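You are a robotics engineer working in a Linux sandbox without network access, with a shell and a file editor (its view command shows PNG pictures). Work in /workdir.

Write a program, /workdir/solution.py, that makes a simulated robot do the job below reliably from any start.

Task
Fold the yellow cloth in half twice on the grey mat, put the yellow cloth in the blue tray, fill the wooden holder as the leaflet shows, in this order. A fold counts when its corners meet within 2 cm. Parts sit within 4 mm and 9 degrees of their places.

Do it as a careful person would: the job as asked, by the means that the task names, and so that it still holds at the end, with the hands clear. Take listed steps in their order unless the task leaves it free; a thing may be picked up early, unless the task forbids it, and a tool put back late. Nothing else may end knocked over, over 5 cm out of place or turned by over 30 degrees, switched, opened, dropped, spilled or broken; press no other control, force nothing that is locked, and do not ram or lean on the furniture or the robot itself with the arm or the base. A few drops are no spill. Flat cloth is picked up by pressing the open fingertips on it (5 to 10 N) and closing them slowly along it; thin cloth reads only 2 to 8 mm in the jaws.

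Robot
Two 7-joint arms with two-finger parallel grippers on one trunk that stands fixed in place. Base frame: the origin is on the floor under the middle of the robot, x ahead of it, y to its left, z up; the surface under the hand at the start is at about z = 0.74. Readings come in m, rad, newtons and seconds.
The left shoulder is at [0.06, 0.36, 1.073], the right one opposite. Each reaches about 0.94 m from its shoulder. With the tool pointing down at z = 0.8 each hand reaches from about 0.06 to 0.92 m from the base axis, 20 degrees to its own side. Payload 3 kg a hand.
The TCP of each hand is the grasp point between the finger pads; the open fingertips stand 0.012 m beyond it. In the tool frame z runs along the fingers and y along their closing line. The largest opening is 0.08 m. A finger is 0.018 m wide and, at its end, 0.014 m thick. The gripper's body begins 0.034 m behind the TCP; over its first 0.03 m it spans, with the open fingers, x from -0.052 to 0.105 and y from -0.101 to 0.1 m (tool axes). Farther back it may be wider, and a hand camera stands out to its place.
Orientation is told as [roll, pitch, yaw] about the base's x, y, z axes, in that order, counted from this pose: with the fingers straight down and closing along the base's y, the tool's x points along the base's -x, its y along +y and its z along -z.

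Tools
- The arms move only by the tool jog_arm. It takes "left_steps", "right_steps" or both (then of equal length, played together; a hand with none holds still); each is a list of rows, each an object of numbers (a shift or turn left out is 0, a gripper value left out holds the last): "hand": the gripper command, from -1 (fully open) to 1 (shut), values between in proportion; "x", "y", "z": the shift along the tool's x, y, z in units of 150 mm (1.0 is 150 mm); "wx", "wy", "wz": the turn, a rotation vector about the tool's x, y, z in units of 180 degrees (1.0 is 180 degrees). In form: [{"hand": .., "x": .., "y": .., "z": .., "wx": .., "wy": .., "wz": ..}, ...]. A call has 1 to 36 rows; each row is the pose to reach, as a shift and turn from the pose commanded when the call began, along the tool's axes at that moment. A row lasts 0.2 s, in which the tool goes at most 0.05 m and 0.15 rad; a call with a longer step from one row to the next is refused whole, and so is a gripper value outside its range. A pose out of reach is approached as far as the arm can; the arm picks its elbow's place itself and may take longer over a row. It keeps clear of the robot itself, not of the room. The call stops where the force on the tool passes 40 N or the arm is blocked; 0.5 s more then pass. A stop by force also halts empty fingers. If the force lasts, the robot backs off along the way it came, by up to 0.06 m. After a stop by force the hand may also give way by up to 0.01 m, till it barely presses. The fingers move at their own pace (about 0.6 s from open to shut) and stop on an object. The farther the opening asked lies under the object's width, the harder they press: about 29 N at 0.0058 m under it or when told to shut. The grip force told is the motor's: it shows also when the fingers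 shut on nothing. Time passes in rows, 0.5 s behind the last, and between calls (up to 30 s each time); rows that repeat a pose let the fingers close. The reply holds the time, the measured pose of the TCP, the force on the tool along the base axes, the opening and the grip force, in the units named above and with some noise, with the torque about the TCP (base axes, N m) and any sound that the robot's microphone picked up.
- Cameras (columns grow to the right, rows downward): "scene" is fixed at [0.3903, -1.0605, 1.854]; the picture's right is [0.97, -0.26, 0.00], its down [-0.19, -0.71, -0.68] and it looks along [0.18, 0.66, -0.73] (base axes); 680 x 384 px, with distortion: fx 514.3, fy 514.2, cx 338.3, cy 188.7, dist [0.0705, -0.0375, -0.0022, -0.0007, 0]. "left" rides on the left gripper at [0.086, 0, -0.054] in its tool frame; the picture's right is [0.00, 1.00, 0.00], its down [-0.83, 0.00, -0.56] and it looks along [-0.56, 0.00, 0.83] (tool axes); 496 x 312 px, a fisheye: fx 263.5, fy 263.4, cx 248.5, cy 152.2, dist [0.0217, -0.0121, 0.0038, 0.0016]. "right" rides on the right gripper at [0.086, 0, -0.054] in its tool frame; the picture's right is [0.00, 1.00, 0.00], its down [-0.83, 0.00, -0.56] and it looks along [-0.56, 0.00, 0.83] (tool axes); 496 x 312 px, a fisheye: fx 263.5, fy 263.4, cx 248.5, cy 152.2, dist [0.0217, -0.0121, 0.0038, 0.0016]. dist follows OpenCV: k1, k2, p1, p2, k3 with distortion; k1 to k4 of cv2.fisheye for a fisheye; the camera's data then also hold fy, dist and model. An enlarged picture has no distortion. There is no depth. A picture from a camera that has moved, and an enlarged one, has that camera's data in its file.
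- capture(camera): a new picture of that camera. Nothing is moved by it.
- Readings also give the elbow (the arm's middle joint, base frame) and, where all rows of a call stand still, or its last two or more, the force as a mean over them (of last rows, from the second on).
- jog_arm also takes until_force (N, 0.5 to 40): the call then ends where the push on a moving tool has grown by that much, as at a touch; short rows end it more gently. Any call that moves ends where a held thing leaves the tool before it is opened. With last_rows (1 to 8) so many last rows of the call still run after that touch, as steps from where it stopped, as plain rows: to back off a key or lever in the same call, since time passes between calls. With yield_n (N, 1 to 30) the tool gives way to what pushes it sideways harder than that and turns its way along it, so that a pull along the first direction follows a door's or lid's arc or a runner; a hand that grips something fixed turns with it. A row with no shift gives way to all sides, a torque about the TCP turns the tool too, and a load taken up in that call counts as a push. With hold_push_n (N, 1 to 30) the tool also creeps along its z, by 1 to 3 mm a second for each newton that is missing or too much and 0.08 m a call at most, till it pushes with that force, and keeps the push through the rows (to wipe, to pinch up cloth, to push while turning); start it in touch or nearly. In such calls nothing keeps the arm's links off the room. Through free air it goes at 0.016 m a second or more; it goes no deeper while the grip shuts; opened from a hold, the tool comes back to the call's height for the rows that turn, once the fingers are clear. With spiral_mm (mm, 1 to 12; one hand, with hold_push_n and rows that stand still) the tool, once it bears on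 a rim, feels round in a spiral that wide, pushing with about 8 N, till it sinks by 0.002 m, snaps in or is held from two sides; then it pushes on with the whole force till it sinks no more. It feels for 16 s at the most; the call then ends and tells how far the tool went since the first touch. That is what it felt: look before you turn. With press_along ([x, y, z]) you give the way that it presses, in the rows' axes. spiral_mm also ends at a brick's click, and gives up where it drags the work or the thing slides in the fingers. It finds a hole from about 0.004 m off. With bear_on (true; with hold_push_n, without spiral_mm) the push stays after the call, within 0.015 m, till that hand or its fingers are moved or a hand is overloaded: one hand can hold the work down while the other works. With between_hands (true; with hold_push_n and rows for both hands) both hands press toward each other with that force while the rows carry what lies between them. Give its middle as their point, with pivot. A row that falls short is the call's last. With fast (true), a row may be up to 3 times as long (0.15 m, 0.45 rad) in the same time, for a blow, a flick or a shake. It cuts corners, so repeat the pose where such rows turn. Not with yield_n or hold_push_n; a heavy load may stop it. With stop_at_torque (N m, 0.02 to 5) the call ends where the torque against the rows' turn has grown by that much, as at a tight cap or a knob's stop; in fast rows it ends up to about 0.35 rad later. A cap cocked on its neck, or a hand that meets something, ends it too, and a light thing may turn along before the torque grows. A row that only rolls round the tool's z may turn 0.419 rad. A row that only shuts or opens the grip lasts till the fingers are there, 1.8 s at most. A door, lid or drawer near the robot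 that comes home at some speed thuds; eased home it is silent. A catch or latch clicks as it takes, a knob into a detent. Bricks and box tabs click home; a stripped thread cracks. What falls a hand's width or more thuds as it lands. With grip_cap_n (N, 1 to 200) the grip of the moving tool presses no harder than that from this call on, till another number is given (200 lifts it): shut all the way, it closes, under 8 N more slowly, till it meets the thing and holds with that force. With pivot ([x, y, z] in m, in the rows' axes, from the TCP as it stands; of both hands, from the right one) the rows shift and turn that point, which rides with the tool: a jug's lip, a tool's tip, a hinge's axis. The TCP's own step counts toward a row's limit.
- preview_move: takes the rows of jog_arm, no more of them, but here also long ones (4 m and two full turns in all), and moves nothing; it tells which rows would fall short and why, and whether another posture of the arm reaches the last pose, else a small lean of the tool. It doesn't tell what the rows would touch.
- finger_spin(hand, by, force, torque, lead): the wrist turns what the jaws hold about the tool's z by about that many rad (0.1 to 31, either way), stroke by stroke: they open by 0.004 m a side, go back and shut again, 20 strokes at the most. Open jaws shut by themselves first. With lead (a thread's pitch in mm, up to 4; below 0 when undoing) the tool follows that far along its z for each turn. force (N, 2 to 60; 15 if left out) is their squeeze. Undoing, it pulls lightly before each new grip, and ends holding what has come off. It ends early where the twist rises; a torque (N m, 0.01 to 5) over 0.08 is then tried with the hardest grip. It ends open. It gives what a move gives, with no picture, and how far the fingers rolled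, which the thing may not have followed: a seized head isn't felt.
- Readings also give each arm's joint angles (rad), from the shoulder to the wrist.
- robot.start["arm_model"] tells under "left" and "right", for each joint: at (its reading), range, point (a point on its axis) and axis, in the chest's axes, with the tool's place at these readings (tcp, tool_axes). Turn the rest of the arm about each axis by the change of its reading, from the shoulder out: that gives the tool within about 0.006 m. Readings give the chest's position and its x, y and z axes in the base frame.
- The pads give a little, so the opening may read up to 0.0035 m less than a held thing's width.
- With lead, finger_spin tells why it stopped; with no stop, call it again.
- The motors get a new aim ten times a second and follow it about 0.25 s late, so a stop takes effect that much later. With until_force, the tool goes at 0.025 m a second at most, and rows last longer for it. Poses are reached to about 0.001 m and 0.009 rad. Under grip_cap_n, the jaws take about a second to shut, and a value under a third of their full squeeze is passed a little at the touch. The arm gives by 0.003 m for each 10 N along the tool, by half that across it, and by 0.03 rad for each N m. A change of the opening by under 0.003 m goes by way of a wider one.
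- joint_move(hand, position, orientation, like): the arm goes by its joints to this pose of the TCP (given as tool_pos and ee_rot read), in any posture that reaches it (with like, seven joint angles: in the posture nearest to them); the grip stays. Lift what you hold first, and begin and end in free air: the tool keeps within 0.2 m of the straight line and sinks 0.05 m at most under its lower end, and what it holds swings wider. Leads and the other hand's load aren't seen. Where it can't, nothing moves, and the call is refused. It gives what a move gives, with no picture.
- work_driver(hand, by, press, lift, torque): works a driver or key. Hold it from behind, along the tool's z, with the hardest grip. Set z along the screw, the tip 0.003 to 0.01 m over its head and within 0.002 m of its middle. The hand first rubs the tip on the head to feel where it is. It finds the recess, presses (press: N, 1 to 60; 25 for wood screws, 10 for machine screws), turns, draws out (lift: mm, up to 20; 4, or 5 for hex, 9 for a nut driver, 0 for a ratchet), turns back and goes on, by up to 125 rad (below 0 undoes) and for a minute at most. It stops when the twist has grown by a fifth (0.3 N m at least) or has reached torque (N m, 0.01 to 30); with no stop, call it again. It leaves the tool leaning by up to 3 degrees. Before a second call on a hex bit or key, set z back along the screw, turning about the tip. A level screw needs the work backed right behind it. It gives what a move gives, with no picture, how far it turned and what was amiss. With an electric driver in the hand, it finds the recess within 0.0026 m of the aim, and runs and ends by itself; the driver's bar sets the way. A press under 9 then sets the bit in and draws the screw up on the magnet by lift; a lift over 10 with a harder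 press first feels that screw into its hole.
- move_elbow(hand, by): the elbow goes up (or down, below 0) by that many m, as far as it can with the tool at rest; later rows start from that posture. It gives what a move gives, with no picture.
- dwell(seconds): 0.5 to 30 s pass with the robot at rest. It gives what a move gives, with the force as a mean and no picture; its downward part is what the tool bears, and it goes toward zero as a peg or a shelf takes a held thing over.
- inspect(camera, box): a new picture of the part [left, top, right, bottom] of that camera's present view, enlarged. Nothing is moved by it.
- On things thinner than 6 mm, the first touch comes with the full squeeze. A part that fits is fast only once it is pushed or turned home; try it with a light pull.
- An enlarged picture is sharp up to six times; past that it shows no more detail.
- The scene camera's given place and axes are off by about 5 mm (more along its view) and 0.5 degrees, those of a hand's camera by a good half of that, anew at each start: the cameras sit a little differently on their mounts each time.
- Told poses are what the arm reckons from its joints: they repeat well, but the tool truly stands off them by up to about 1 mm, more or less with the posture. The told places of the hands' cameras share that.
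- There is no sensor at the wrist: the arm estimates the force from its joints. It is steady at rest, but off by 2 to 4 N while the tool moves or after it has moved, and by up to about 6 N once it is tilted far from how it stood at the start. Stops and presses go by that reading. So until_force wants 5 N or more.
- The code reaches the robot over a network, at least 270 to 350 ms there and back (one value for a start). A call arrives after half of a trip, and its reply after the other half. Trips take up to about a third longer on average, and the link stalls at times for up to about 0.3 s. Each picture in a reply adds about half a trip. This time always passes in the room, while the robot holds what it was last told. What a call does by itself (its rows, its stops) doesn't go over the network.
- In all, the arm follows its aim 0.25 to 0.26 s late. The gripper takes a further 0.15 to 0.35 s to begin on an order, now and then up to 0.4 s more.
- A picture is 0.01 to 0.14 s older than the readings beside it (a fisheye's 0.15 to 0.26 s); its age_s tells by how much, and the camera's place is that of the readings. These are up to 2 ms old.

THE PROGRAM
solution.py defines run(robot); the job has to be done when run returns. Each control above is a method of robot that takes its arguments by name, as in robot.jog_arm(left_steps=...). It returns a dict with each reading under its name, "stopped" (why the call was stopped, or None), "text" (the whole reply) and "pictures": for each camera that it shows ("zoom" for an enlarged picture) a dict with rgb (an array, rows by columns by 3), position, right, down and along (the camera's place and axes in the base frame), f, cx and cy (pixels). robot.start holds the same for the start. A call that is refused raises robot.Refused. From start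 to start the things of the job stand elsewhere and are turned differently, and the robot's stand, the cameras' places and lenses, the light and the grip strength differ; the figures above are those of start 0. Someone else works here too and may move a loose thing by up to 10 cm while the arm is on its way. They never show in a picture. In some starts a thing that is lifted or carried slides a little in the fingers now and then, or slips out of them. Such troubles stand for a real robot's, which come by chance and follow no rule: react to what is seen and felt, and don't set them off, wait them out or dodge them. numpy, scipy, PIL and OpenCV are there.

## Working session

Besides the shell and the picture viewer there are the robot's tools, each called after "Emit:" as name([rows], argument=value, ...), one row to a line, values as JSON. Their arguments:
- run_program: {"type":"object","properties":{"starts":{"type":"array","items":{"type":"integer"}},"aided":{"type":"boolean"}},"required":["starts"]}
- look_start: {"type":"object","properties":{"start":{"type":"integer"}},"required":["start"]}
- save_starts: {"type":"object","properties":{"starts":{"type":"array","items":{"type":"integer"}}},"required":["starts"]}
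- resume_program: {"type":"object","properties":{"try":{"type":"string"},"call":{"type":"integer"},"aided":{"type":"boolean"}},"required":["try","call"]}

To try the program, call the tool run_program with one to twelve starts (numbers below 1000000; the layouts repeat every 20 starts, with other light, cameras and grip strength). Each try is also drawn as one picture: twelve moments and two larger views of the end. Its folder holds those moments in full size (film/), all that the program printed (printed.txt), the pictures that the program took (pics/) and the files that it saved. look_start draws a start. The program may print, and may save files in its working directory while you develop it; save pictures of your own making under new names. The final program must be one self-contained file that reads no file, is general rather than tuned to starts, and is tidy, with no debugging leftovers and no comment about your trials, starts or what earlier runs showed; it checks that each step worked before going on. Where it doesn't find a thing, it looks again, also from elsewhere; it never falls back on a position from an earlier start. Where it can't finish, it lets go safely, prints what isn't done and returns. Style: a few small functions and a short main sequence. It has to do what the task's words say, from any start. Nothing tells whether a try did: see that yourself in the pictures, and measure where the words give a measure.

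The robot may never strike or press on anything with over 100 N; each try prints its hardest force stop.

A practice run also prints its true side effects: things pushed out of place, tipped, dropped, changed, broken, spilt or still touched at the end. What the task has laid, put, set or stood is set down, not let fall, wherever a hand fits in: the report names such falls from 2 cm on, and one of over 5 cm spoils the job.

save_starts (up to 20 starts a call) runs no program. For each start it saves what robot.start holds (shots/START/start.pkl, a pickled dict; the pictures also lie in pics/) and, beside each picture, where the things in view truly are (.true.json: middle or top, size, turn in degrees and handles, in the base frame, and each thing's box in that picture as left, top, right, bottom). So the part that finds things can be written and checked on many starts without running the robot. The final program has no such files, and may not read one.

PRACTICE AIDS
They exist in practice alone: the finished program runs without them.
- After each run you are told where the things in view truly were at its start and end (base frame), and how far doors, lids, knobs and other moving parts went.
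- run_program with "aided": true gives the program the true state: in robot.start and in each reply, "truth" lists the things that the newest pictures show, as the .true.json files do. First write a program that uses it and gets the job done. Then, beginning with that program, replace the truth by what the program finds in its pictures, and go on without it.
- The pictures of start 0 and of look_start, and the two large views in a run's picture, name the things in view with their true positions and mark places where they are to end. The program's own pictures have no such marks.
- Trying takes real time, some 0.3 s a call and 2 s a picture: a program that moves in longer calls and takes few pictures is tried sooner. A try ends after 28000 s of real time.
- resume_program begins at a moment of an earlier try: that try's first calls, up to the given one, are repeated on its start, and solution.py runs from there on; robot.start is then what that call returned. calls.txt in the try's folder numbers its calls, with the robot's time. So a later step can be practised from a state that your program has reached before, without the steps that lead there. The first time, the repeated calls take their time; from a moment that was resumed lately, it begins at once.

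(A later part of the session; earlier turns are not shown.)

View /workdir/v/a.png

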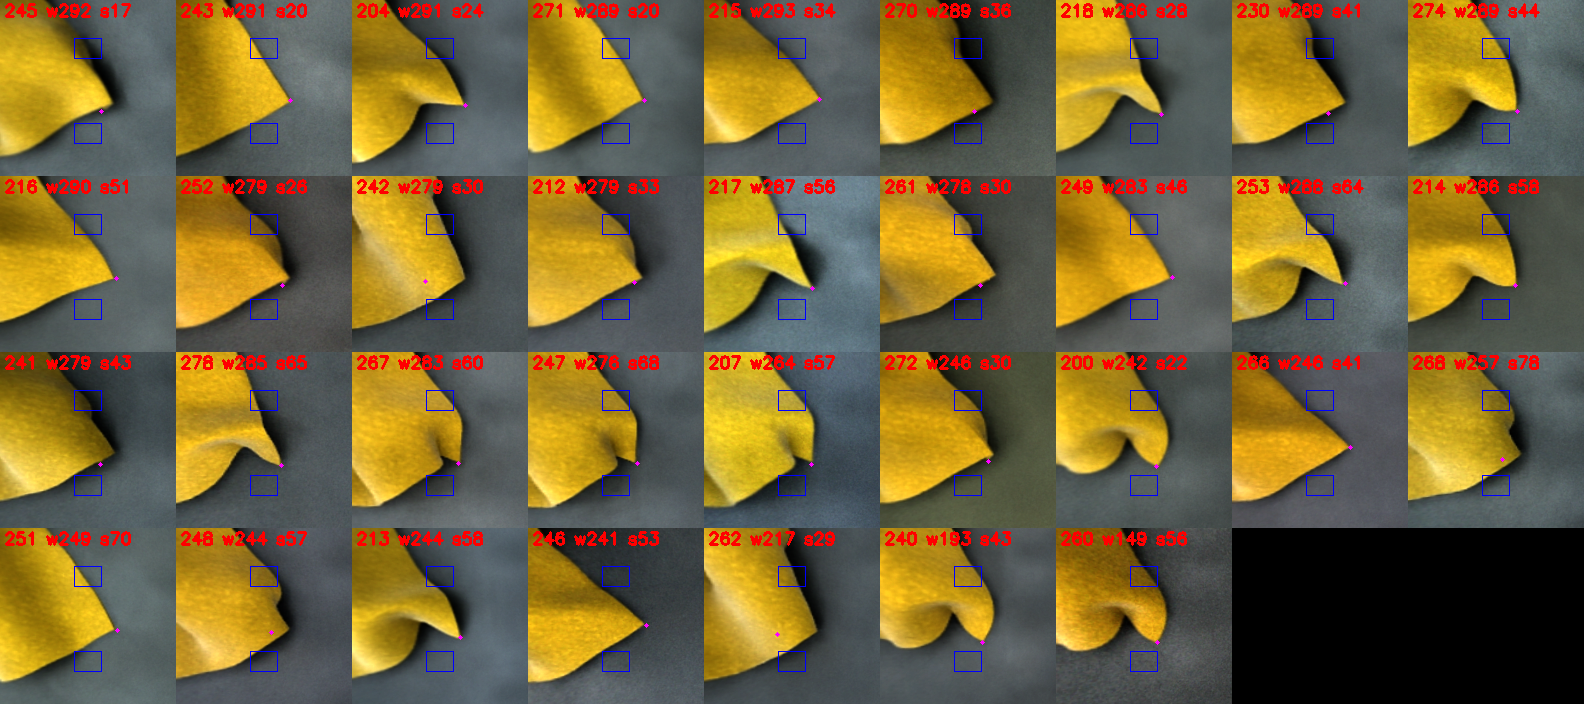

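```bash
cd /workdir && wc -l src/*.py && cat src/e_cloth.py
```

```text
  176 src/a_base.py
  141 src/b_view.py
  244 src/c_cell.py
  356 src/d_parts.py
   36 src/dbg.py
   32 src/e1.py
   18 src/e2.py
   58 src/e3.py
   11 src/e4.py
   68 src/e5.py
   22 src/e6.py
   13 src/e7.py
   27 src/e8.py
  489 src/e_cloth.py
   48 src/f_main.py
  119 src/xlib.py
 1858 total
# ---------------------------------------------------------------- the cloth

CLOTH = 0.292
STRIP = 0.148
TOUCH = MAT + TIPS
OVERHANG = 0.011


def cloth_outline(cell, views, z=MAT + 0.002):
    """Points about 2 mm apart round the largest yellow patch on the mat, anticlockwise."""
    xs, ys = cell.front + np.arange(-0.06, 0.56, 0.0015), np.arange(-0.4, 0.75, 0.0015)
    points = grid(xs, ys, [z]).reshape(len(xs), len(ys), 3)
    total = weight = 0
    for view in views:
        view.cover(placed(cell.parts[0].bulk * 1.2, cell.parts[0].place))
        pixels = view.pixels(points)
        shown = view.read("clear", pixels) / norm(points - view.eye) ** 4
        total, weight = total + shown * view.read("yellow", pixels), weight + shown
    patches = cv2.findContours(np.uint8(total > weight / 2), cv2.RETR_EXTERNAL, cv2.CHAIN_APPROX_NONE)[0]
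    if not patches or max(map(cv2.contourArea, patches)) < 700:
        raise Trouble("the cloth does not show")
    columns, rows = max(patches, key=cv2.contourArea)[:, 0].T
    return np.c_[xs[rows], ys[columns]]


def loose_ends(cell):
    """Two pointed ends on a crumpled cloth's near side, by hand, and the ways from them into the cloth; or None."""
    outline = cell.cloth
    before, after = (unit(np.roll(outline, k, 0) - outline) for k in (14, -14))
    pointed = np.minimum(wrap(bearing(after) - bearing(-before)), 100)
    inward = unit(before + after + unit(outline.mean(0) - outline))
    choices = []
    for turn in (0, 25, -25, 50, -50):
        picks = [np.argmax(outline @ way(180 + turn - 68 * SIDE[hand]) + 0.0006 * pointed) for hand in HANDS]
        left, right = outline[picks]
        facing = wrap(bearing(left - right) - 90)
        if 0.135 < norm(left - right) < 0.33 and abs(facing) < 60 and all(
                end[0] > cell.front and norm(end - shoulder(hand)[:2]) < 0.82 for hand, end in zip(HANDS, (left, right))):
            choices.append((max(((left - outline) @ way(facing)).max(), 0.04) + 0.0005 * abs(turn), picks))
    return [dict(zip(HANDS, points[min(choices)[1]])) for points in (outline, inward)] if choices else None


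def square_up(outline):
    """A flat cloth's corners (near left, near right, far right, far left) and its ways ahead and to the left."""
    ahead, left = way(wrap(cv2.minAreaRect(np.float32(outline))[2], 0, 90) + vec(0, 90))
    diagonals = left - ahead, -left - ahead, ahead - left, ahead + left
    return outline[(outline @ np.transpose(diagonals)).argmax(0)], ahead, left


def long_axis(outline):
    """The middle of a rectangular outline, and the bearing of its longer sides."""
    corners = cv2.boxPoints(cv2.minAreaRect(np.float32(outline)))
    return corners.mean(0), wrap(bearing(max(np.diff(corners, axis=0), key=norm)), 45, 180)


def is_neat(outline, length, slack):
    """Whether an outline is a rectangle of this length, and half as wide as the cloth."""
    sides = np.sort(cv2.minAreaRect(np.float32(outline))[1])
    return (abs(sides - (CLOTH / 2 + 0.005, length + 0.011)).max() < slack
            and cv2.contourArea(np.float32(outline)) > (0.94 - 5 * slack) * sides.prod())


def lies_open(cell):
    """Whether a whole edge of the cloth lies straight on the near side."""
    (near_left, near_right, _, _), ahead, _ = square_up(cell.cloth)
    hem = np.linspace(near_left, near_right, 20)
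    return (abs(norm(near_left - near_right) - CLOTH) < 0.022 and cKDTree(cell.cloth).query(hem)[0].max() < 0.012
            and np.ptp(cell.cloth @ ahead) > 0.19)


def standby(cell, hand, y):
    """A pose for a hand to wait in while the other works at y."""
    return vec(max(cell.front + 0.08, 0.55), SIDE[hand] * max(SIDE[hand] * y + 0.3, 0.2), 1.02, -90 * SIDE[hand], 0, 0, 0.08)


def look_at_cloth(cell):
    """Takes the cloth's outline from above, following it if it isn't where it was."""
    for _ in range(3):
        near, y = cell.cloth[:, 0].min(), (cell.cloth[:, 1].min() + cell.cloth[:, 1].max()) / 2
        travel(cell, {"left": vec(min(near + 0.07, 0.68), y, 1.02, 0, -15, 0, 0.08), "right": standby(cell, "right", y)}, 0.95)
        view = cell.look("left")
        notice_changes(cell, view)
        try:
            cell.cloth = cloth_outline(cell, [view])
        except Trouble:
            cell.cloth = cloth_outline(cell, survey_views(cell))
        log(cell, "LOOK", np.round(cv2.minAreaRect(np.float32(cell.cloth))[1], 3), round(cv2.contourArea(np.float32(cell.cloth)), 4), cloth_truth(cell))  #dbg
        if cell.cloth[:, 0].min() > near - 0.035 and abs(cell.cloth[:, 1].mean() - y) < 0.06:
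            return


def clear_lane(cell):
    """Picks a strip of the mat between tray and holder to work on, and stands aside the parts that crowd it."""
    lanes = np.arange(-0.15, 0.141, 0.005)
    boxes = cell.obstacles(cell.leaflet, *cell.parts)
    room = abs(boxes[(boxes[:, 0] < cell.front + 0.28) & (boxes[:, 2] > MAT), 1] - lanes[:, None]).min(1, initial=0.17)
    cell.lane = lanes[np.argmax(room + 0.1 * lanes)]
    limit = min(cell.lane - CLOTH / 2, cell.cloth[:, 1].min() + 0.01) - 0.135
    part = max(cell.parts, key=lambda part: placed(part.bulk, part.place)[:, 1].max())
    if placed(part.bulk, part.place)[:, 1].max() < limit:
        return True
< truncated lines 172-283 >
..., TOUCH + 0.015).values()) < 0.006:
        reach -= 0.01
    hold_out(cell, span, reach - cell.front, TOUCH + 0.018)
    release(cell)
    cell.cloth, cell.folds = grid([cell.front, reach], [cell.lane]), 0


def spread(cell):
    """Takes the cloth by two near ends and lays it out; by turns with all layers there and with the top one alone."""
    ends, ways = loose_ends(cell)
    inward, left = way(bearing(ends["left"] - ends["right"]) - vec(90, 0))
    deeper = 0.022 * (cell.folds > 0 or cell.history.count(spread) % 3 == 0)
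    poses = {hand: vec(end, TOUCH, jaw_yaw(hand, inward), -7 * left * SIDE[hand], 0.08) for hand, end in ends.items()}
    cell.must_move({hand: cell.route(hand, stretched(hand, moved(pose, up=0.07)), 0.9) for hand, pose in poses.items()})
    spots = {hand: first_yellow(cell.look(hand), ends[hand], ways[hand]) + 0.019 * ways[hand] + deeper * inward for hand in HANDS}
    apart = max(0, 0.112 - (spots["left"] - spots["right"]) @ left) / 2
    pinch(cell, {hand: spot + apart * left * SIDE[hand] for hand, spot in spots.items()}, inward)
    lay_out(cell)


def gather(cell):
    """Takes the cloth up by one hand, wherever it lies, and lays it out."""
    spots = np.vstack([cell.cloth[::4] * (1 - k) + cell.cloth.mean(0) * k for k in np.arange(0.1, 1, 0.1)])
    depths = np.array([cv2.pointPolygonTest(np.float32(cell.cloth), tuple(spot), True) for spot in spots])
    room = np.minimum(cKDTree(cell.obstacles(cell.tray)[:, :2]).query(spots)[0] - 0.04, spots[:, 0] - cell.front - 0.02)
    spot = spots[np.argmax(np.minimum(depths, room).clip(max=0.02) - 0.05 * (spots[:, 0] + abs(spots[:, 1] - spots[:, 1].mean())))]
    cell.go("left", stretched("left", vec(spot, TOUCH + 0.09, -90, 0, 0, 0.044)), 0.9)
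    pinch(cell, {"left": spot}, way(0))
    cell.move({"left": [stretched("left", moved(cell.pose("left"), z=1.0))]}, 0.025)
    lay_out(cell)


def hem_corners(outline, width):
    """The two near corners, left and right, as they would lie if their tips lay flat."""
    tips = np.array([outline[np.argmax(outline @ (-1, SIDE[hand]))] for hand in HANDS])
    corners = []
    for hand, tip in zip(HANDS, tips):
        ways = way(bearing(tips[0] - tips[1]) - vec(90, 90 + 90 * SIDE[hand]))
        offsets = (outline - tip) @ ways.T
        sides = [offsets[(abs(offsets[:, 1 - k] - 0.032) < 0.012) & (abs(offsets[:, k]) < 0.019), k] for k in (0, 1)]
        if min(map(len, sides)) < 4:
            raise Trouble("a corner of the cloth does not lie flat")
        corners.append(tip + [np.median(side) for side in sides] @ ways)
    if abs(norm(corners[0] - corners[1]) - width) > 0.018 + 0.04 * width:
        raise Trouble("the cloth's hem does not lie straight")
    return np.array(corners)


def pressing(hem):
    """Poses of both shut hands on the cloth, a little behind the corners of its hem."""
    facing, half = bearing(hem[0] - hem[1]) - 90, max(norm(hem[0] - hem[1]) / 2 - 0.015, 0.054)
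    ahead, left = way(facing + vec(0, 90))
    return {hand: stretched(hand, vec(hem.mean(0) + 0.04 * ahead + half * left * side, TOUCH, facing - 90 * side, -4 * left * side, 0), 0.34)
            for hand, side in SIDE.items()}


def hover(cell, poses):
    """Takes the cloth's outline from close above these poses."""
    cell.must_move({hand: cell.route(hand, moved(pose, up=0.06), MAT) + [moved(pose, up=0.06)] for hand, pose in poses.items()}, 0.025)
    cell.cloth = cloth_outline(cell, [cell.look(hand) for hand in poses])


def slide(cell, push, first, *later):
    """Presses on the flat cloth, slides it along through these poses of the hands and takes its new outline."""
    cell.must_move({hand: cell.route(hand, moved(pose, up=0.04), MAT) + [moved(pose, up=0.018)] for hand, pose in first.items()})
    cell.move({hand: [moved(pose, up=-0.006)] for hand, pose in first.items()}, 0.003, until_force=5)
    cell.move({hand: [cell.pose(hand)] * 3 + [moved(poses[hand], z=cell.pose(hand)[2]) for poses in later + later[-1:]]
               for hand in first}, 0.004, hold_push_n=push)
    log(cell, "pressed", [round(cell.pose(hand)[2] - TOUCH, 4) for hand in first], cell.now["left_joint angles"])  #dbg
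    hover(cell, later[-1])
    log(cell, "slid", round(cell.cloth[:, 0].min() - cell.front, 4), cloth_truth(cell))  #dbg


def jut_out(cell, width):
    """Slides the cloth into the lane, till its hem juts over the table's edge. Gives the hem's corners."""
    hover(cell, pressing(hem_corners(cell.cloth, width)))
    for _ in range(3):
        hem = hem_corners(cell.cloth, width)
        inland = hem[:, 0].min() > cell.front - 0.002
        goal = grid([cell.front + (-OVERHANG if inland else 0.035)], cell.lane + norm(hem[0] - hem[1]) * vec(0.5, -0.5))
        slide(cell, 6, pressing(hem), pressing(goal))
        if inland and cKDTree(cell.cloth).query(goal)[0].max() < 0.016:
            return goal
    raise Trouble("the cloth's hem does not come to the table's edge")


def pad_pose(hold, ahead, z, lean, opening):
    """The pose with the tip of the near pad ahead of a hold (x, y, yaw, facing) and z above the mat."""
    x, y, yaw, facing = hold
    pose = vec((x, y) + ahead * way(facing), MAT + z, yaw, lean * way(facing), opening)
    pose[:3] += tool_axes(pose) @ (0, np.sign(facing - yaw) * opening / 2, -TIPS)
    return pose


def pad_paths(holds, *steps):
    """Paths of the hands through steps (ahead, z, lean, opening) from their holds."""
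    return {hand: [stretched(hand, pad_pose(hold, *step)) for step in steps] for hand, hold in holds.items()}


def feel_edge(cell):
    """Finds the table's edge exactly, by a light touch."""
    start, end = (pad_pose((cell.front, 0, -90, 0), x, -0.006, 25, 0.04) for x in (-0.012, 0.02))
    goals = {"left": start, "right": standby(cell, "right", 0)}
    cell.must_move({hand: cell.route(hand, goal, 0.95) for hand, goal in goals.items()})
    cell.move({"left": [end]}, 0.002, until_force=5)
    beyond = 0.02 + cell.pose("left")[0] - end[0]
    log(cell, "edge felt", cell.front, beyond)  #dbg
    cell.move({"left": [start]})
    if -0.006 < beyond < 0.016:
        cell.front += beyond
        return True
    return False


def reach_over_edge(cell, holds, lean):
    """Brings the open hands above these holds at the table's edge."""
    cell.must_move({hand: cell.route(hand, above, MAT) + [above]
                    for hand, (above,) in pad_paths(holds, (-0.017, 0.03, lean, 0.08)).items()}, 0.025)


def hem_tip(cell, hand, y):
    """The x up to which the hem juts over the table's edge at about this y."""
    spots = grid(cell.front - np.arange(0, 0.02, 0.0005), y + np.linspace(-0.009, 0.009, 7), [MAT])
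    return spots[cell.look(hand).at("yellow", spots) > 0.6, 0].min(initial=cell.front)


def scoop(cell, holds, lean, push, thickness):
    """Takes a hem that juts out to the holds: the near pad rises against it and lifts it, the far one shuts on that."""
    cell.must_move(pad_paths(holds, (-0.017, -0.02, lean, 0.08)), 0.025)
    log(cell, "joints", [cell.now[hand + "_joint angles"][4:6] for hand in holds], [round(h[0] - cell.front, 4) for h in holds.values()], cloth_truth(cell))  #dbg
    cell.must_move(pad_paths(holds, (-0.001, -0.02, lean, 0.08), (push, -0.001, lean, 0.08), (push + 0.001, 0.006, lean, 0.07),
                             (push + 0.0105, 0.022, lean, 0.02), *[(push + 0.0105, 0.022, lean, 0)] * 3), 0.0025)
    cell.look(next(iter(holds))); log(cell, "SCOOP", [cell.width(hand) for hand in holds], cloth_truth(cell))  #dbg
    if not has_cloth(cell, thickness):
        cell.move(pad_paths(holds, (0.056, 0.012, lean, 0)), 0.008)
        release(cell)
        raise Trouble("the fingers did not get all of the hem")


def lay_hem(cell, holds, x, height):
    """Lays down a hem that is held x from its edge, lets go of it, and strokes and presses it flat with the far finger."""
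    cell.must_move(pad_paths(holds, (x, height + 0.007, 18, 0)), 0.008)
    cell.look(next(iter(holds))); log(cell, "laid", np.round(list(holds.values()), 3)[:, :2].ravel(), cloth_truth(cell))  #dbg
    check_grip(cell)
    cell.must_move(pad_paths(holds, *[(x - 0.022, height + 0.001, 14, 0.024)] * 4), 0.004)
    cell.look(next(iter(holds))); log(cell, "opened", cloth_truth(cell))  #dbg
    cell.must_move(pad_paths(holds, (-0.019, height + 0.005, 0, 0.024)), 0.004)
    cell.move(pad_paths(holds, (-0.019, height - 0.009, 0, 0.024)), 0.002, until_force=5)
    cell.must_move(pad_paths(holds, (-0.019, 0.06, 0, 0.024)), 0.015)


def corner_holds(hem, span):
    """Holds for both hands, a span apart on a hem."""
    left = unit(hem[0] - hem[1])
    return {hand: vec(hem.mean(0) + left * SIDE[hand] * span / 2, bearing(left) - vec(90 + 90 * SIDE[hand], 90)) for hand in HANDS}


def curl_offset(cell, hem):
    """How far to the left of its true middle the hem's middle shows, where one side of the cloth is curled."""
    bulges = [np.ptp(vec(corner[1], cell.cloth[(abs(cell.cloth - corner - (0.07, 0)) < (0.055, 0.045)).all(1), 1])) for corner in hem]
    return np.clip((bulges[1] - bulges[0]) / 0.006, -1, 1) * max(0, CLOTH - 0.003 - norm(hem[0] - hem[1])) / 2


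def fold_over(cell, span, width, height, shift):
    """Draws the hanging cloth onto the mat anew and lays the held hem on the other, its corners shifted by this much."""
    draw_onto_mat(cell, span)
    hem = hem_corners(cell.cloth, width) + shift
    cell.cloth, cell.folds = np.vstack([hem, hem + (CLOTH / 2, 0)]), cell.folds + 1
    holds = corner_holds(hem, span)
    cell.must_move(pad_paths(holds, (0.16, 0.12, 0, 0), (0.12, 0.1, 8, 0), (0.06, 0.055, 15, 0)), 0.015)
    lay_hem(cell, holds, 0.017, height)


def fold_once(cell):
    """Takes the open cloth's near corners and folds it in half."""
    hem = jut_out(cell, CLOTH)
    span, offset = min(CLOTH, norm(hem[0] - hem[1])) - 0.024, curl_offset(cell, hem)
    holds = corner_holds(hem, span)
    reach_over_edge(cell, holds, 18)
    for hand, hold in holds.items():
        hold[0] = min(hem_tip(cell, hand, hold[1]), cell.front - 0.0075)
    scoop(cell, holds, 18, 0.005, 0.0009)
    fold_over(cell, pull_taut(cell, span, min(span + 0.02, CLOTH - 0.016)), CLOTH, 0.004, (0, offset))


def fold_again(cell):
    """Takes the near end of the once folded cloth and folds it in half."""
    hem = jut_out(cell, STRIP) - [(0, 0.003), (0, 0)]
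    span = np.clip(norm(hem[0] - hem[1]) - 0.024, 0.11, 0.124)
    holds = corner_holds(hem, span)
    reach_over_edge(cell, holds, 18)
    scoop(cell, holds, 18, 0.0085, 0.0018)
    hold_out(cell, span + 0.006, 0.15, 1.08)
    bulge = [(0, 0), (0.006, 0)]  # the first fold stands up in a loop, so its end looks nearer than it is
    fold_over(cell, span + 0.006, STRIP, 0.008, bulge)


def turn_strip(cell):
    """Turns the once folded cloth on the mat till it lies along the lane, its fold on the right."""
    middle, along = long_axis(cell.cloth)
    inland = cell.front + 0.17, cell.lane
    slide(cell, 8, *({"left": vec(spot, TOUCH, yaw, 0, 0, 0.08)} for spot, yaw in ((middle, along - 90), (inland, along - 90), (inland, -90))))


def point_out(cell):
    """Turns and slides the packet till its loose corners point over the table's edge. Gives their y."""
    for _ in range(5):
        corners = cv2.boxPoints(cv2.minAreaRect(np.float32(cell.cloth)))
        middle, tip = corners.mean(0), cell.cloth[cell.cloth[:, 0] < cell.cloth[:, 0].min() + 0.02]
        facing, short = bearing(middle - corners[np.argmax(corners @ way(160))]), tip[:, 0].min() - cell.front + 0.0185
        if abs(facing) < 14 and abs(short) < 0.004:
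            return (tip[:, 1].min() + tip[:, 1].max()) / 2
        start = vec(middle - 0.025 * way(facing), TOUCH, facing, 0, 0, 0.07)
        end = moved(start, (-short, 0)) if abs(facing) < 14 else vec(cell.front + 0.06, middle[1], TOUCH, 0, 0, 0, 0.07)
        slide(cell, 8, {"left": start}, {"left": end})
    raise Trouble("the folded cloth does not come to the table's edge")


def stow(cell):
    """Takes the packet by its four corners and lays it in the tray, along the diagonal that is in easiest reach."""
    holds = {"left": vec(cell.front - OVERHANG, point_out(cell), -90, 0)}
    reach_over_edge(cell, holds, 25)
    scoop(cell, holds, 25, 0.0085, 0.0032)
    cell.must_move(pad_paths(holds, (0.04, 0.06, 25, 0), (0.09, 0.13, 25, 0), (0.15, 0.185, 20, 0), (0.17, 0.245, 15, 0)), 0.015)
    steps = (0.2, 0.245, 15, 0), (0.2, 0.19, 22, 0), (0.165, 0.16, 25, 0), (0.095, 0.095, 25, 0), (0.06, 0.05, 22, 0)
    for _ in range(3):
        tray = cell.tray.place
        choices = [vec(tray[:2] - 0.095 * way(facing), facing - 90, facing) for facing in wrap(tray[3] + 45, 45, 90) + vec(0, 90)]
        holds = {"left": min(choices, key=lambda hold: max(arm_length("left", pad_pose(hold, *step)) for step in steps))}
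        cell.move(pad_paths(holds, steps[0]), 0.02)
        notice_changes(cell, cell.look("left"))
        if norm((cell.tray.place - tray)[:2]) < 0.01:
            break
    check_grip(cell)
    cell.move(pad_paths(holds, *steps), 0.014)
    cell.cloth = grid([-0.1, 0.1], [0]) + cell.tray.place[:2]
    lay_hem(cell, holds, 0.028, 0.012)


def lies_in_tray(cell, slack):
    """Looks from straight above whether the cloth lies neatly folded within the tray's walls."""
    cell.go("left", stretched("left", vec(cell.cloth.mean(0) - (0.01, 0.03), 1.01, -90, 0, 15, 0.08)))
    view = cell.look("left")
    find(cell, cell.tray, [view], span=(0.03, 0.03))
    outline = cloth_outline(cell, [view], MAT + 0.01)
    log(cell, "LOOK", np.round(cv2.minAreaRect(np.float32(outline))[1], 3), round(cv2.contourArea(np.float32(outline)), 4), cloth_truth(cell))  #dbg
    inside = abs((outline - cell.tray.place[:2]) @ way(cell.tray.place[3] + vec(0, 90)).T).max() < 0.112
    return inside and is_neat(outline, CLOTH / 2, slack)


def next_step(cell, slack):
    """What the cloth on the mat needs next. A fold that isn't neat, or a step that keeps failing, means starting over."""
    if cell.folds == 2 and is_neat(cell.cloth, CLOTH / 2, slack):
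        steps = [stow]
    elif cell.folds == 1 and is_neat(cell.cloth, CLOTH, slack):
        steps = [fold_again if abs(long_axis(cell.cloth)[1]) < 20 else turn_strip]
    else:
        steps = [fold_once] * bool(lies_open(cell) and not cell.folds)
    steps += [spread] * bool(loose_ends(cell))
    return next((step for step in steps if cell.history[1:][-3:] != [step] * 3), gather)


def work_cloth(cell):
    """Looks at the cloth and does what it needs next. Tells whether it lies folded in the tray."""
    look_at_cloth(cell)
    slack = 0.011 + 0.0005 * len(cell.history)
    in_tray = norm(cell.cloth.mean(0) - cell.tray.place[:2]) < 0.13
    if in_tray and cell.folds == 2 and lies_in_tray(cell, slack):
        return True
    if not clear_lane(cell):
        return False
    cell.history.append(gather if in_tray else next_step(cell, slack))
    log(cell, "STEP", cell.history[-1].__name__)  #dbg
    cell.history[-1](cell)
    return False
```

```bash
cd /workdir && cat src/a_base.py src/f_main.py x1.py build.sh src/dbg.py
```

```text
"""Folds the yellow cloth twice, lays it in the blue tray and fills the wooden holder.

Lengths are in metres and angles in degrees, in the base frame.
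A hand pose is (x, y, z, yaw, lean_x, lean_y, opening); the lean is the way the fingers point.
A thing's place is (x, y, z, yaw, tip, spin): its middle, and turns about its z, y and z.
"""
from contextlib import suppress

import cv2
import numpy as np
from scipy.spatial import cKDTree
from scipy.spatial.transform import Rotation

MAT = 0.74
TIPS = 0.012
HANDS = ("left", "right")
SIDE = {"left": 1, "right": -1}
FINGERS_DOWN = np.diag([-1.0, 1.0, -1.0])


class Trouble(Exception):
    """A step did not work."""


# ---------------------------------------------------------------- geometry

def vec(*parts):
    return np.hstack(parts).astype(float)


def norm(v):
    return np.linalg.norm(v, axis=-1)


def unit(v):
    return v / (norm(v)[..., None] + 1e-12)


def way(angle):
    return np.stack([np.cos(np.radians(angle)), np.sin(np.radians(angle))], -1)


def bearing(v):
    return np.degrees(np.arctan2(v[..., 1], v[..., 0]))


def wrap(angle, near=0.0, period=360.0):
    return near + (angle - near + period / 2) % period - period / 2


def grid(*axes):
    return np.stack(np.meshgrid(*axes, indexing="ij"), -1).reshape(-1, len(axes)).astype(float)


def leaning(lean):
    return Rotation.from_rotvec(np.radians([lean[1], -lean[0], 0])).as_matrix()


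def tool_axes(pose):
    return leaning(pose[4:6]) @ Rotation.from_euler("z", pose[3], degrees=True).as_matrix() @ FINGERS_DOWN


def hand_pose(hand, position, axes, opening):
    """The pose of a tool with these axes; its yaw is counted within the wrist's range."""
    lean = unit(axes[:2, 2]) * np.degrees(np.arccos(np.clip(-axes[2, 2], -1, 1)))
    yaw = bearing((leaning(lean).T @ axes @ FINGERS_DOWN)[:2, 0])
    return vec(position, wrap(yaw, easy_yaw(hand, position)), lean, opening)


def shoulder(hand):
    return vec(0.06, 0.36 * SIDE[hand], 1.073)


def easy_yaw(hand, position):
    """The yaw in the middle of the wrist's range."""
    return bearing(position[:2] - shoulder(hand)[:2]) - 45 * SIDE[hand]


def arm_length(hand, pose):
    """How far the wrist is from the shoulder."""
    along = tool_axes(pose)[:, 2]
    flange = pose[:3] - 0.207 * along - shoulder(hand)
    return norm(flange - 0.088 * unit(flange - along * (flange @ along)))


def within_reach(hand, pose):
    return 0.27 < arm_length(hand, pose) < 0.706 and abs(pose[3] - easy_yaw(hand, pose)) < 140


def moved(pose, by=(0, 0), up=0.0, z=None, opening=None):
    """A copy of a pose, shifted, set to a height or given another opening."""
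    pose = np.array(pose, float)
    pose[:2] += by
    pose[2] = pose[2] + up if z is None else z
    if opening is not None:
        pose[6] = opening
    return pose


def placed(points, places):
    """A thing's own points in the base frame, for one place or for many."""
    places = np.asarray(places, float)
    axes = Rotation.from_euler("ZYZ", places[..., 3:6], degrees=True).as_matrix()
    return places[..., None, :3] + points @ np.swapaxes(axes, -1, -2)


def turned(*profile):
    """Points on the rims of a round solid, from its (height, radius) pairs."""
    return np.array([vec(r * way(a), z) for z, r in profile for a in range(0, 360, 20)])


def block(x, y, z):
    return grid([-x / 2, x / 2], [-y / 2, y / 2], [0, z])


# ---------------------------------------------------------------- the things of the job

class Thing:
    """A rigid thing: the convex solids it shows, by colour, points that fill it, and where it was last seen."""

    def __init__(self, name, height, radius, solids, bulk=None, **facts):
        if bulk is None:
            rims = np.vstack([points for _, points in solids] + [turned((height, 0.002))])
            bulk = np.vstack([rims[rims[:, 2] > 0][::2] * (1, 1, k) for k in np.linspace(0, 1, 7)])
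        self.name, self.height, self.radius = name, height, radius
        self.solids = [(tone, points - (0, 0, height / 2)) for tone, points in solids]
        self.bulk = bulk - (0, 0, height / 2)
        self.place = self.label = self.period = None
        self.seated = False
        self.__dict__.update(facts)


def make_parts():
    """The parts in the leaflet's order. A pocket is (x, y, radius or half sides), a label (colour, low, high).

    A part is taken at one of its grips (heights) when it stands, and at its waist when it lies.
    """
    return [
        Thing("oil bottle", 0.094, 0.0135,
              [("yellow", turned((0, 0.0135), (0.059, 0.0135), (0.067, 0.008))),
               ("red", turned((0.067, 0.008), (0.076, 0.008)))],
              pocket=(0.024, -0.066, 0.015), grips=[0.078], grip_width=0.018, waist=0.08,
              label=("yellow", 0.025, 0.047)),
        Thing("cleaner bottle", 0.1, 0.0185,
              [("blue", turned((0, 0.0185), (0.072, 0.0185), (0.083, 0.0105))),
               ("white", turned((0.083, 0.0105), (0.1, 0.0105)))],
              pocket=(0.022, -0.012, 0.02), grips=[0.095], grip_width=0.023, waist=0.064,
              label=("blue", 0.028, 0.058)),
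        Thing("finger cot jar", 0.058, 0.025,
              [("white", turned((0, 0.024), (0.058, 0.025))), ("white", turned((0.058, 0.0248)))],
              pocket=(0.0, 0.052, 0.0255), grips=[0.05, 0.054], grip_width=0.05, waist=0.048,
              label=("green", 0.031, 0.042)),
        Thing("deburring stone", 0.075, 0.0135,
              [("orange", block(0.0115, 0.0245, 0.075))],
              pocket=(-0.0305, -0.012, 0.007, 0.0135), grips=[0.063, 0.067, 0.071], grip_width=0.025, waist=0.065,
              period=180),
        Thing("dusting brush", 0.094, 0.0115,
              [("black", turned((0, 0.0085), (0.053, 0.0085))),
               ("brown", turned((0.066, 0.008), (0.086, 0.0115), (0.094, 0.008)))],
              pocket=(-0.026, -0.066, 0.01), grips=[0.064, 0.068], grip_width=0.02, waist=0.064),
    ]


def make_box(name, tone, x, y, period):
    top = grid(np.linspace(-x / 2, x / 2, 13), np.linspace(-y / 2, y / 2, 13), [0.014, 0.028])
    return Thing(name, 0.028, np.hypot(x, y) / 2, [(tone, block(x, y, 0.028))], top, period=period)


def make_leaflet():
    def sheet(across, upward):
        return np.array([(0.084 * (k - 1), y, 0.265 * k) for y, k in grid(across, upward)])

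    return Thing("leaflet", 0.265, 0.23, [("white", sheet([-0.21, 0.21], [0, 1]))],
                 sheet(np.linspace(-0.25, 0.25, 26), np.linspace(0, 1, 14)), period=360)


# ---------------------------------------------------------------- the job

def lift_off(cell, hand):
    """Opens a hand a little and raises it."""
    pose = moved(cell.pose(hand), opening=min(cell.width(hand) + 0.014, 0.08))
    cell.move({hand: [pose] * 3 + [stretched(hand, moved(pose, z=max(pose[2], MAT + 0.16)))]}, 0.03)


def free_hands(cell):
    """Sets down whatever is held, opens the hands and lifts them clear."""
    for hand in HANDS:
        if hand not in shut_hands(cell) or cell.width(hand) < 0.0008:
            lift_off(cell, hand)
    if any(cell.width(hand) < 0.007 for hand in shut_hands(cell)):
        with suppress(Trouble, cell.robot.Refused):
            lay_out(cell)
    for hand in shut_hands(cell):
        cell.move({hand: [moved(cell.pose(hand), (max(0, cell.front + 0.15 - cell.pose(hand)[0]), 0))]}, 0.01, until_force=8)
        cell.move({hand: [moved(cell.pose(hand), z=MAT + 0.03)]}, 0.01, until_force=6)
        lift_off(cell, hand)


def persist(cell, tries, failure, step, *args):
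    """Repeats a step till it reports success."""
    for _ in range(tries):
        try:
            if step(cell, *args):
                return
        except (Trouble, cell.robot.Refused) as trouble:
            print("Trying again:", trouble)
            log(cell, "TROUBLE", trouble)  #dbg
            free_hands(cell)
    raise Trouble(failure)


def run(robot):
    cell = Cell(robot)
    try:
        persist(cell, 2, "the things of the job were not found", survey)
        persist(cell, 14, "there is no room to fold the cloth; the holder is not filled", clear_lane)
        persist(cell, 3, "the table's edge was not found; cloth and holder are left", feel_edge)
        persist(cell, 24, "the cloth does not lie folded in the tray; the holder is not filled", work_cloth)
        fill_holder(cell)
    except (Trouble, robot.Refused) as trouble:
        print("Not done:", trouble)
        free_hands(cell)
    with suppress(Trouble, robot.Refused):
        park(cell, *HANDS)

def run(robot):
    if "resumed" in globals():
        cell = resumed(robot); cell.front = VAR["front"]; cell.lane = VAR["lane"]; cell.folds = VAR.get("folds", 0)
    else:
        VAR.update(flip=int(abs(robot.start["pictures"]["left"]["rgb"].astype(int).sum())) % 2, steps=12)
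        cell = Cell(robot); log(cell, "VAR", VAR)
        survey(cell); persist(cell, 14, "lane", clear_lane); feel_edge(cell)
    try: persist(cell, VAR["steps"], "cloth", work_cloth)
    except Trouble as t: print("Not done")
#!/bin/bash
# build.sh [final | extra-file]  : joins src/[a-f]_*.py into solution.py
cd /workdir
if [ "$1" = final ]; then cat src/[a-f]_*.py | grep -v '#dbg$' > solution.py
else cat src/[a-f]_*.py src/dbg.py $1 > solution.py; fi
python3 -c "import ast;ast.parse(open('solution.py').read())"
import pickle, time
np.set_printoptions(precision=4, suppress=True, linewidth=250)
_T = {}; _N = [0]
def truth(cell, name):
    for t in cell.now.get("truth", []): _T[t["name"]] = t
    return {k: v for k, v in _T.get(name, {}).items() if k not in ("name", "box", "size")}
def log(cell, *a):
    with open("log.txt", "a") as f: print(f"[{cell.now['t']:.0f} v{_N[0]-1}]", *a, file=f)
def seen(cell, thing, place, mark):
    t = truth(cell, thing.name)
    log(cell, "seen", thing.name, place[:6], round(float(mark), 2), "err", np.round((place[:2] - t["centre"][:2]) * 1e3, 1) if t else "")
def keep(cell, hand, view):
    with open("views.pkl", "ab") as f: pickle.dump((view.lens, view.opening, cell.mounts[hand], cell.now["t"], cell.now.get("truth")), f)
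    _N[0] += 1
VAR = {}
def cloth_truth(cell):
    t = truth(cell, "yellow cloth")
    if "own_corners" not in t: return ""
    c = np.array(t["own_corners"]); o = np.round((c - (0, 0, MAT)) * 1e3).astype(int)
    d = np.sort([norm(c[i] - c[j]) * 1e3 for i in range(4) for j in range(i)]).round()
    return f"| {' '.join('%d,%d,%d' % tuple(p) for p in o)} top {(t['top_z'] - MAT) * 1e3:.0f} open {t['lies_open']} d {d[0]:.0f} {d[1]:.0f} {d[5]:.0f}"
_P = []
def peek(cell, centre=None, size=0.2, label=""):
    if "scene" not in _T: _T["scene"] = cell.robot.capture(camera="scene")["pictures"]["scene"]
    s = _T["scene"]; c = vec(truth(cell, "yellow cloth")["centre"] if centre is None else centre)
    l = np.array([s[k] for k in ("right", "down", "along")]) @ (c - s["position"]); u, v, h = s["cx"] + s["f"] * l[0] / l[2], s["cy"] + s["f"] * l[1] / l[2], s["f"] * size / l[2]
    im = cell.robot.inspect(camera="scene", box=[int(u - h), int(v - h * .8), int(u + h), int(v + h * .8)])["pictures"]["zoom"]["rgb"]
    show(im, label)
def show(im, label=""):
    h, w = im.shape[:2]; k = min(w, int(h * 1.25)); im = cv2.resize(np.ascontiguousarray(im[:, (w - k) // 2:(w + k) // 2, ::-1]), (300, 240), interpolation=cv2.INTER_AREA)
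    cv2.putText(im, label, (2, 14), 0, .5, (0, 0, 255), 1); _P.append(im); p = _P + [im * 0] * (-len(_P) % 4)
    cv2.imwrite("peek.png", np.vstack([np.hstack(p[i:i + 4]) for i in range(0, len(p), 4)]))
def top(cell, hand="left", label="top"):
    v = cell.look(hand); t = truth(cell, "yellow cloth"); m = vec(t["centre"]); h = max(.11, abs(np.array(t["own_corners"]) - m)[:, :2].max() + .02)
    show(cv2.remap(v.lens["rgb"], v.pixels(grid(m[0] + np.linspace(h, -h, 240), m[1] + np.linspace(h, -h, 300) * 1.25, [MAT + .004]).reshape(240, 300, 3)).astype(np.float32), None, 1), label)
    return v
```

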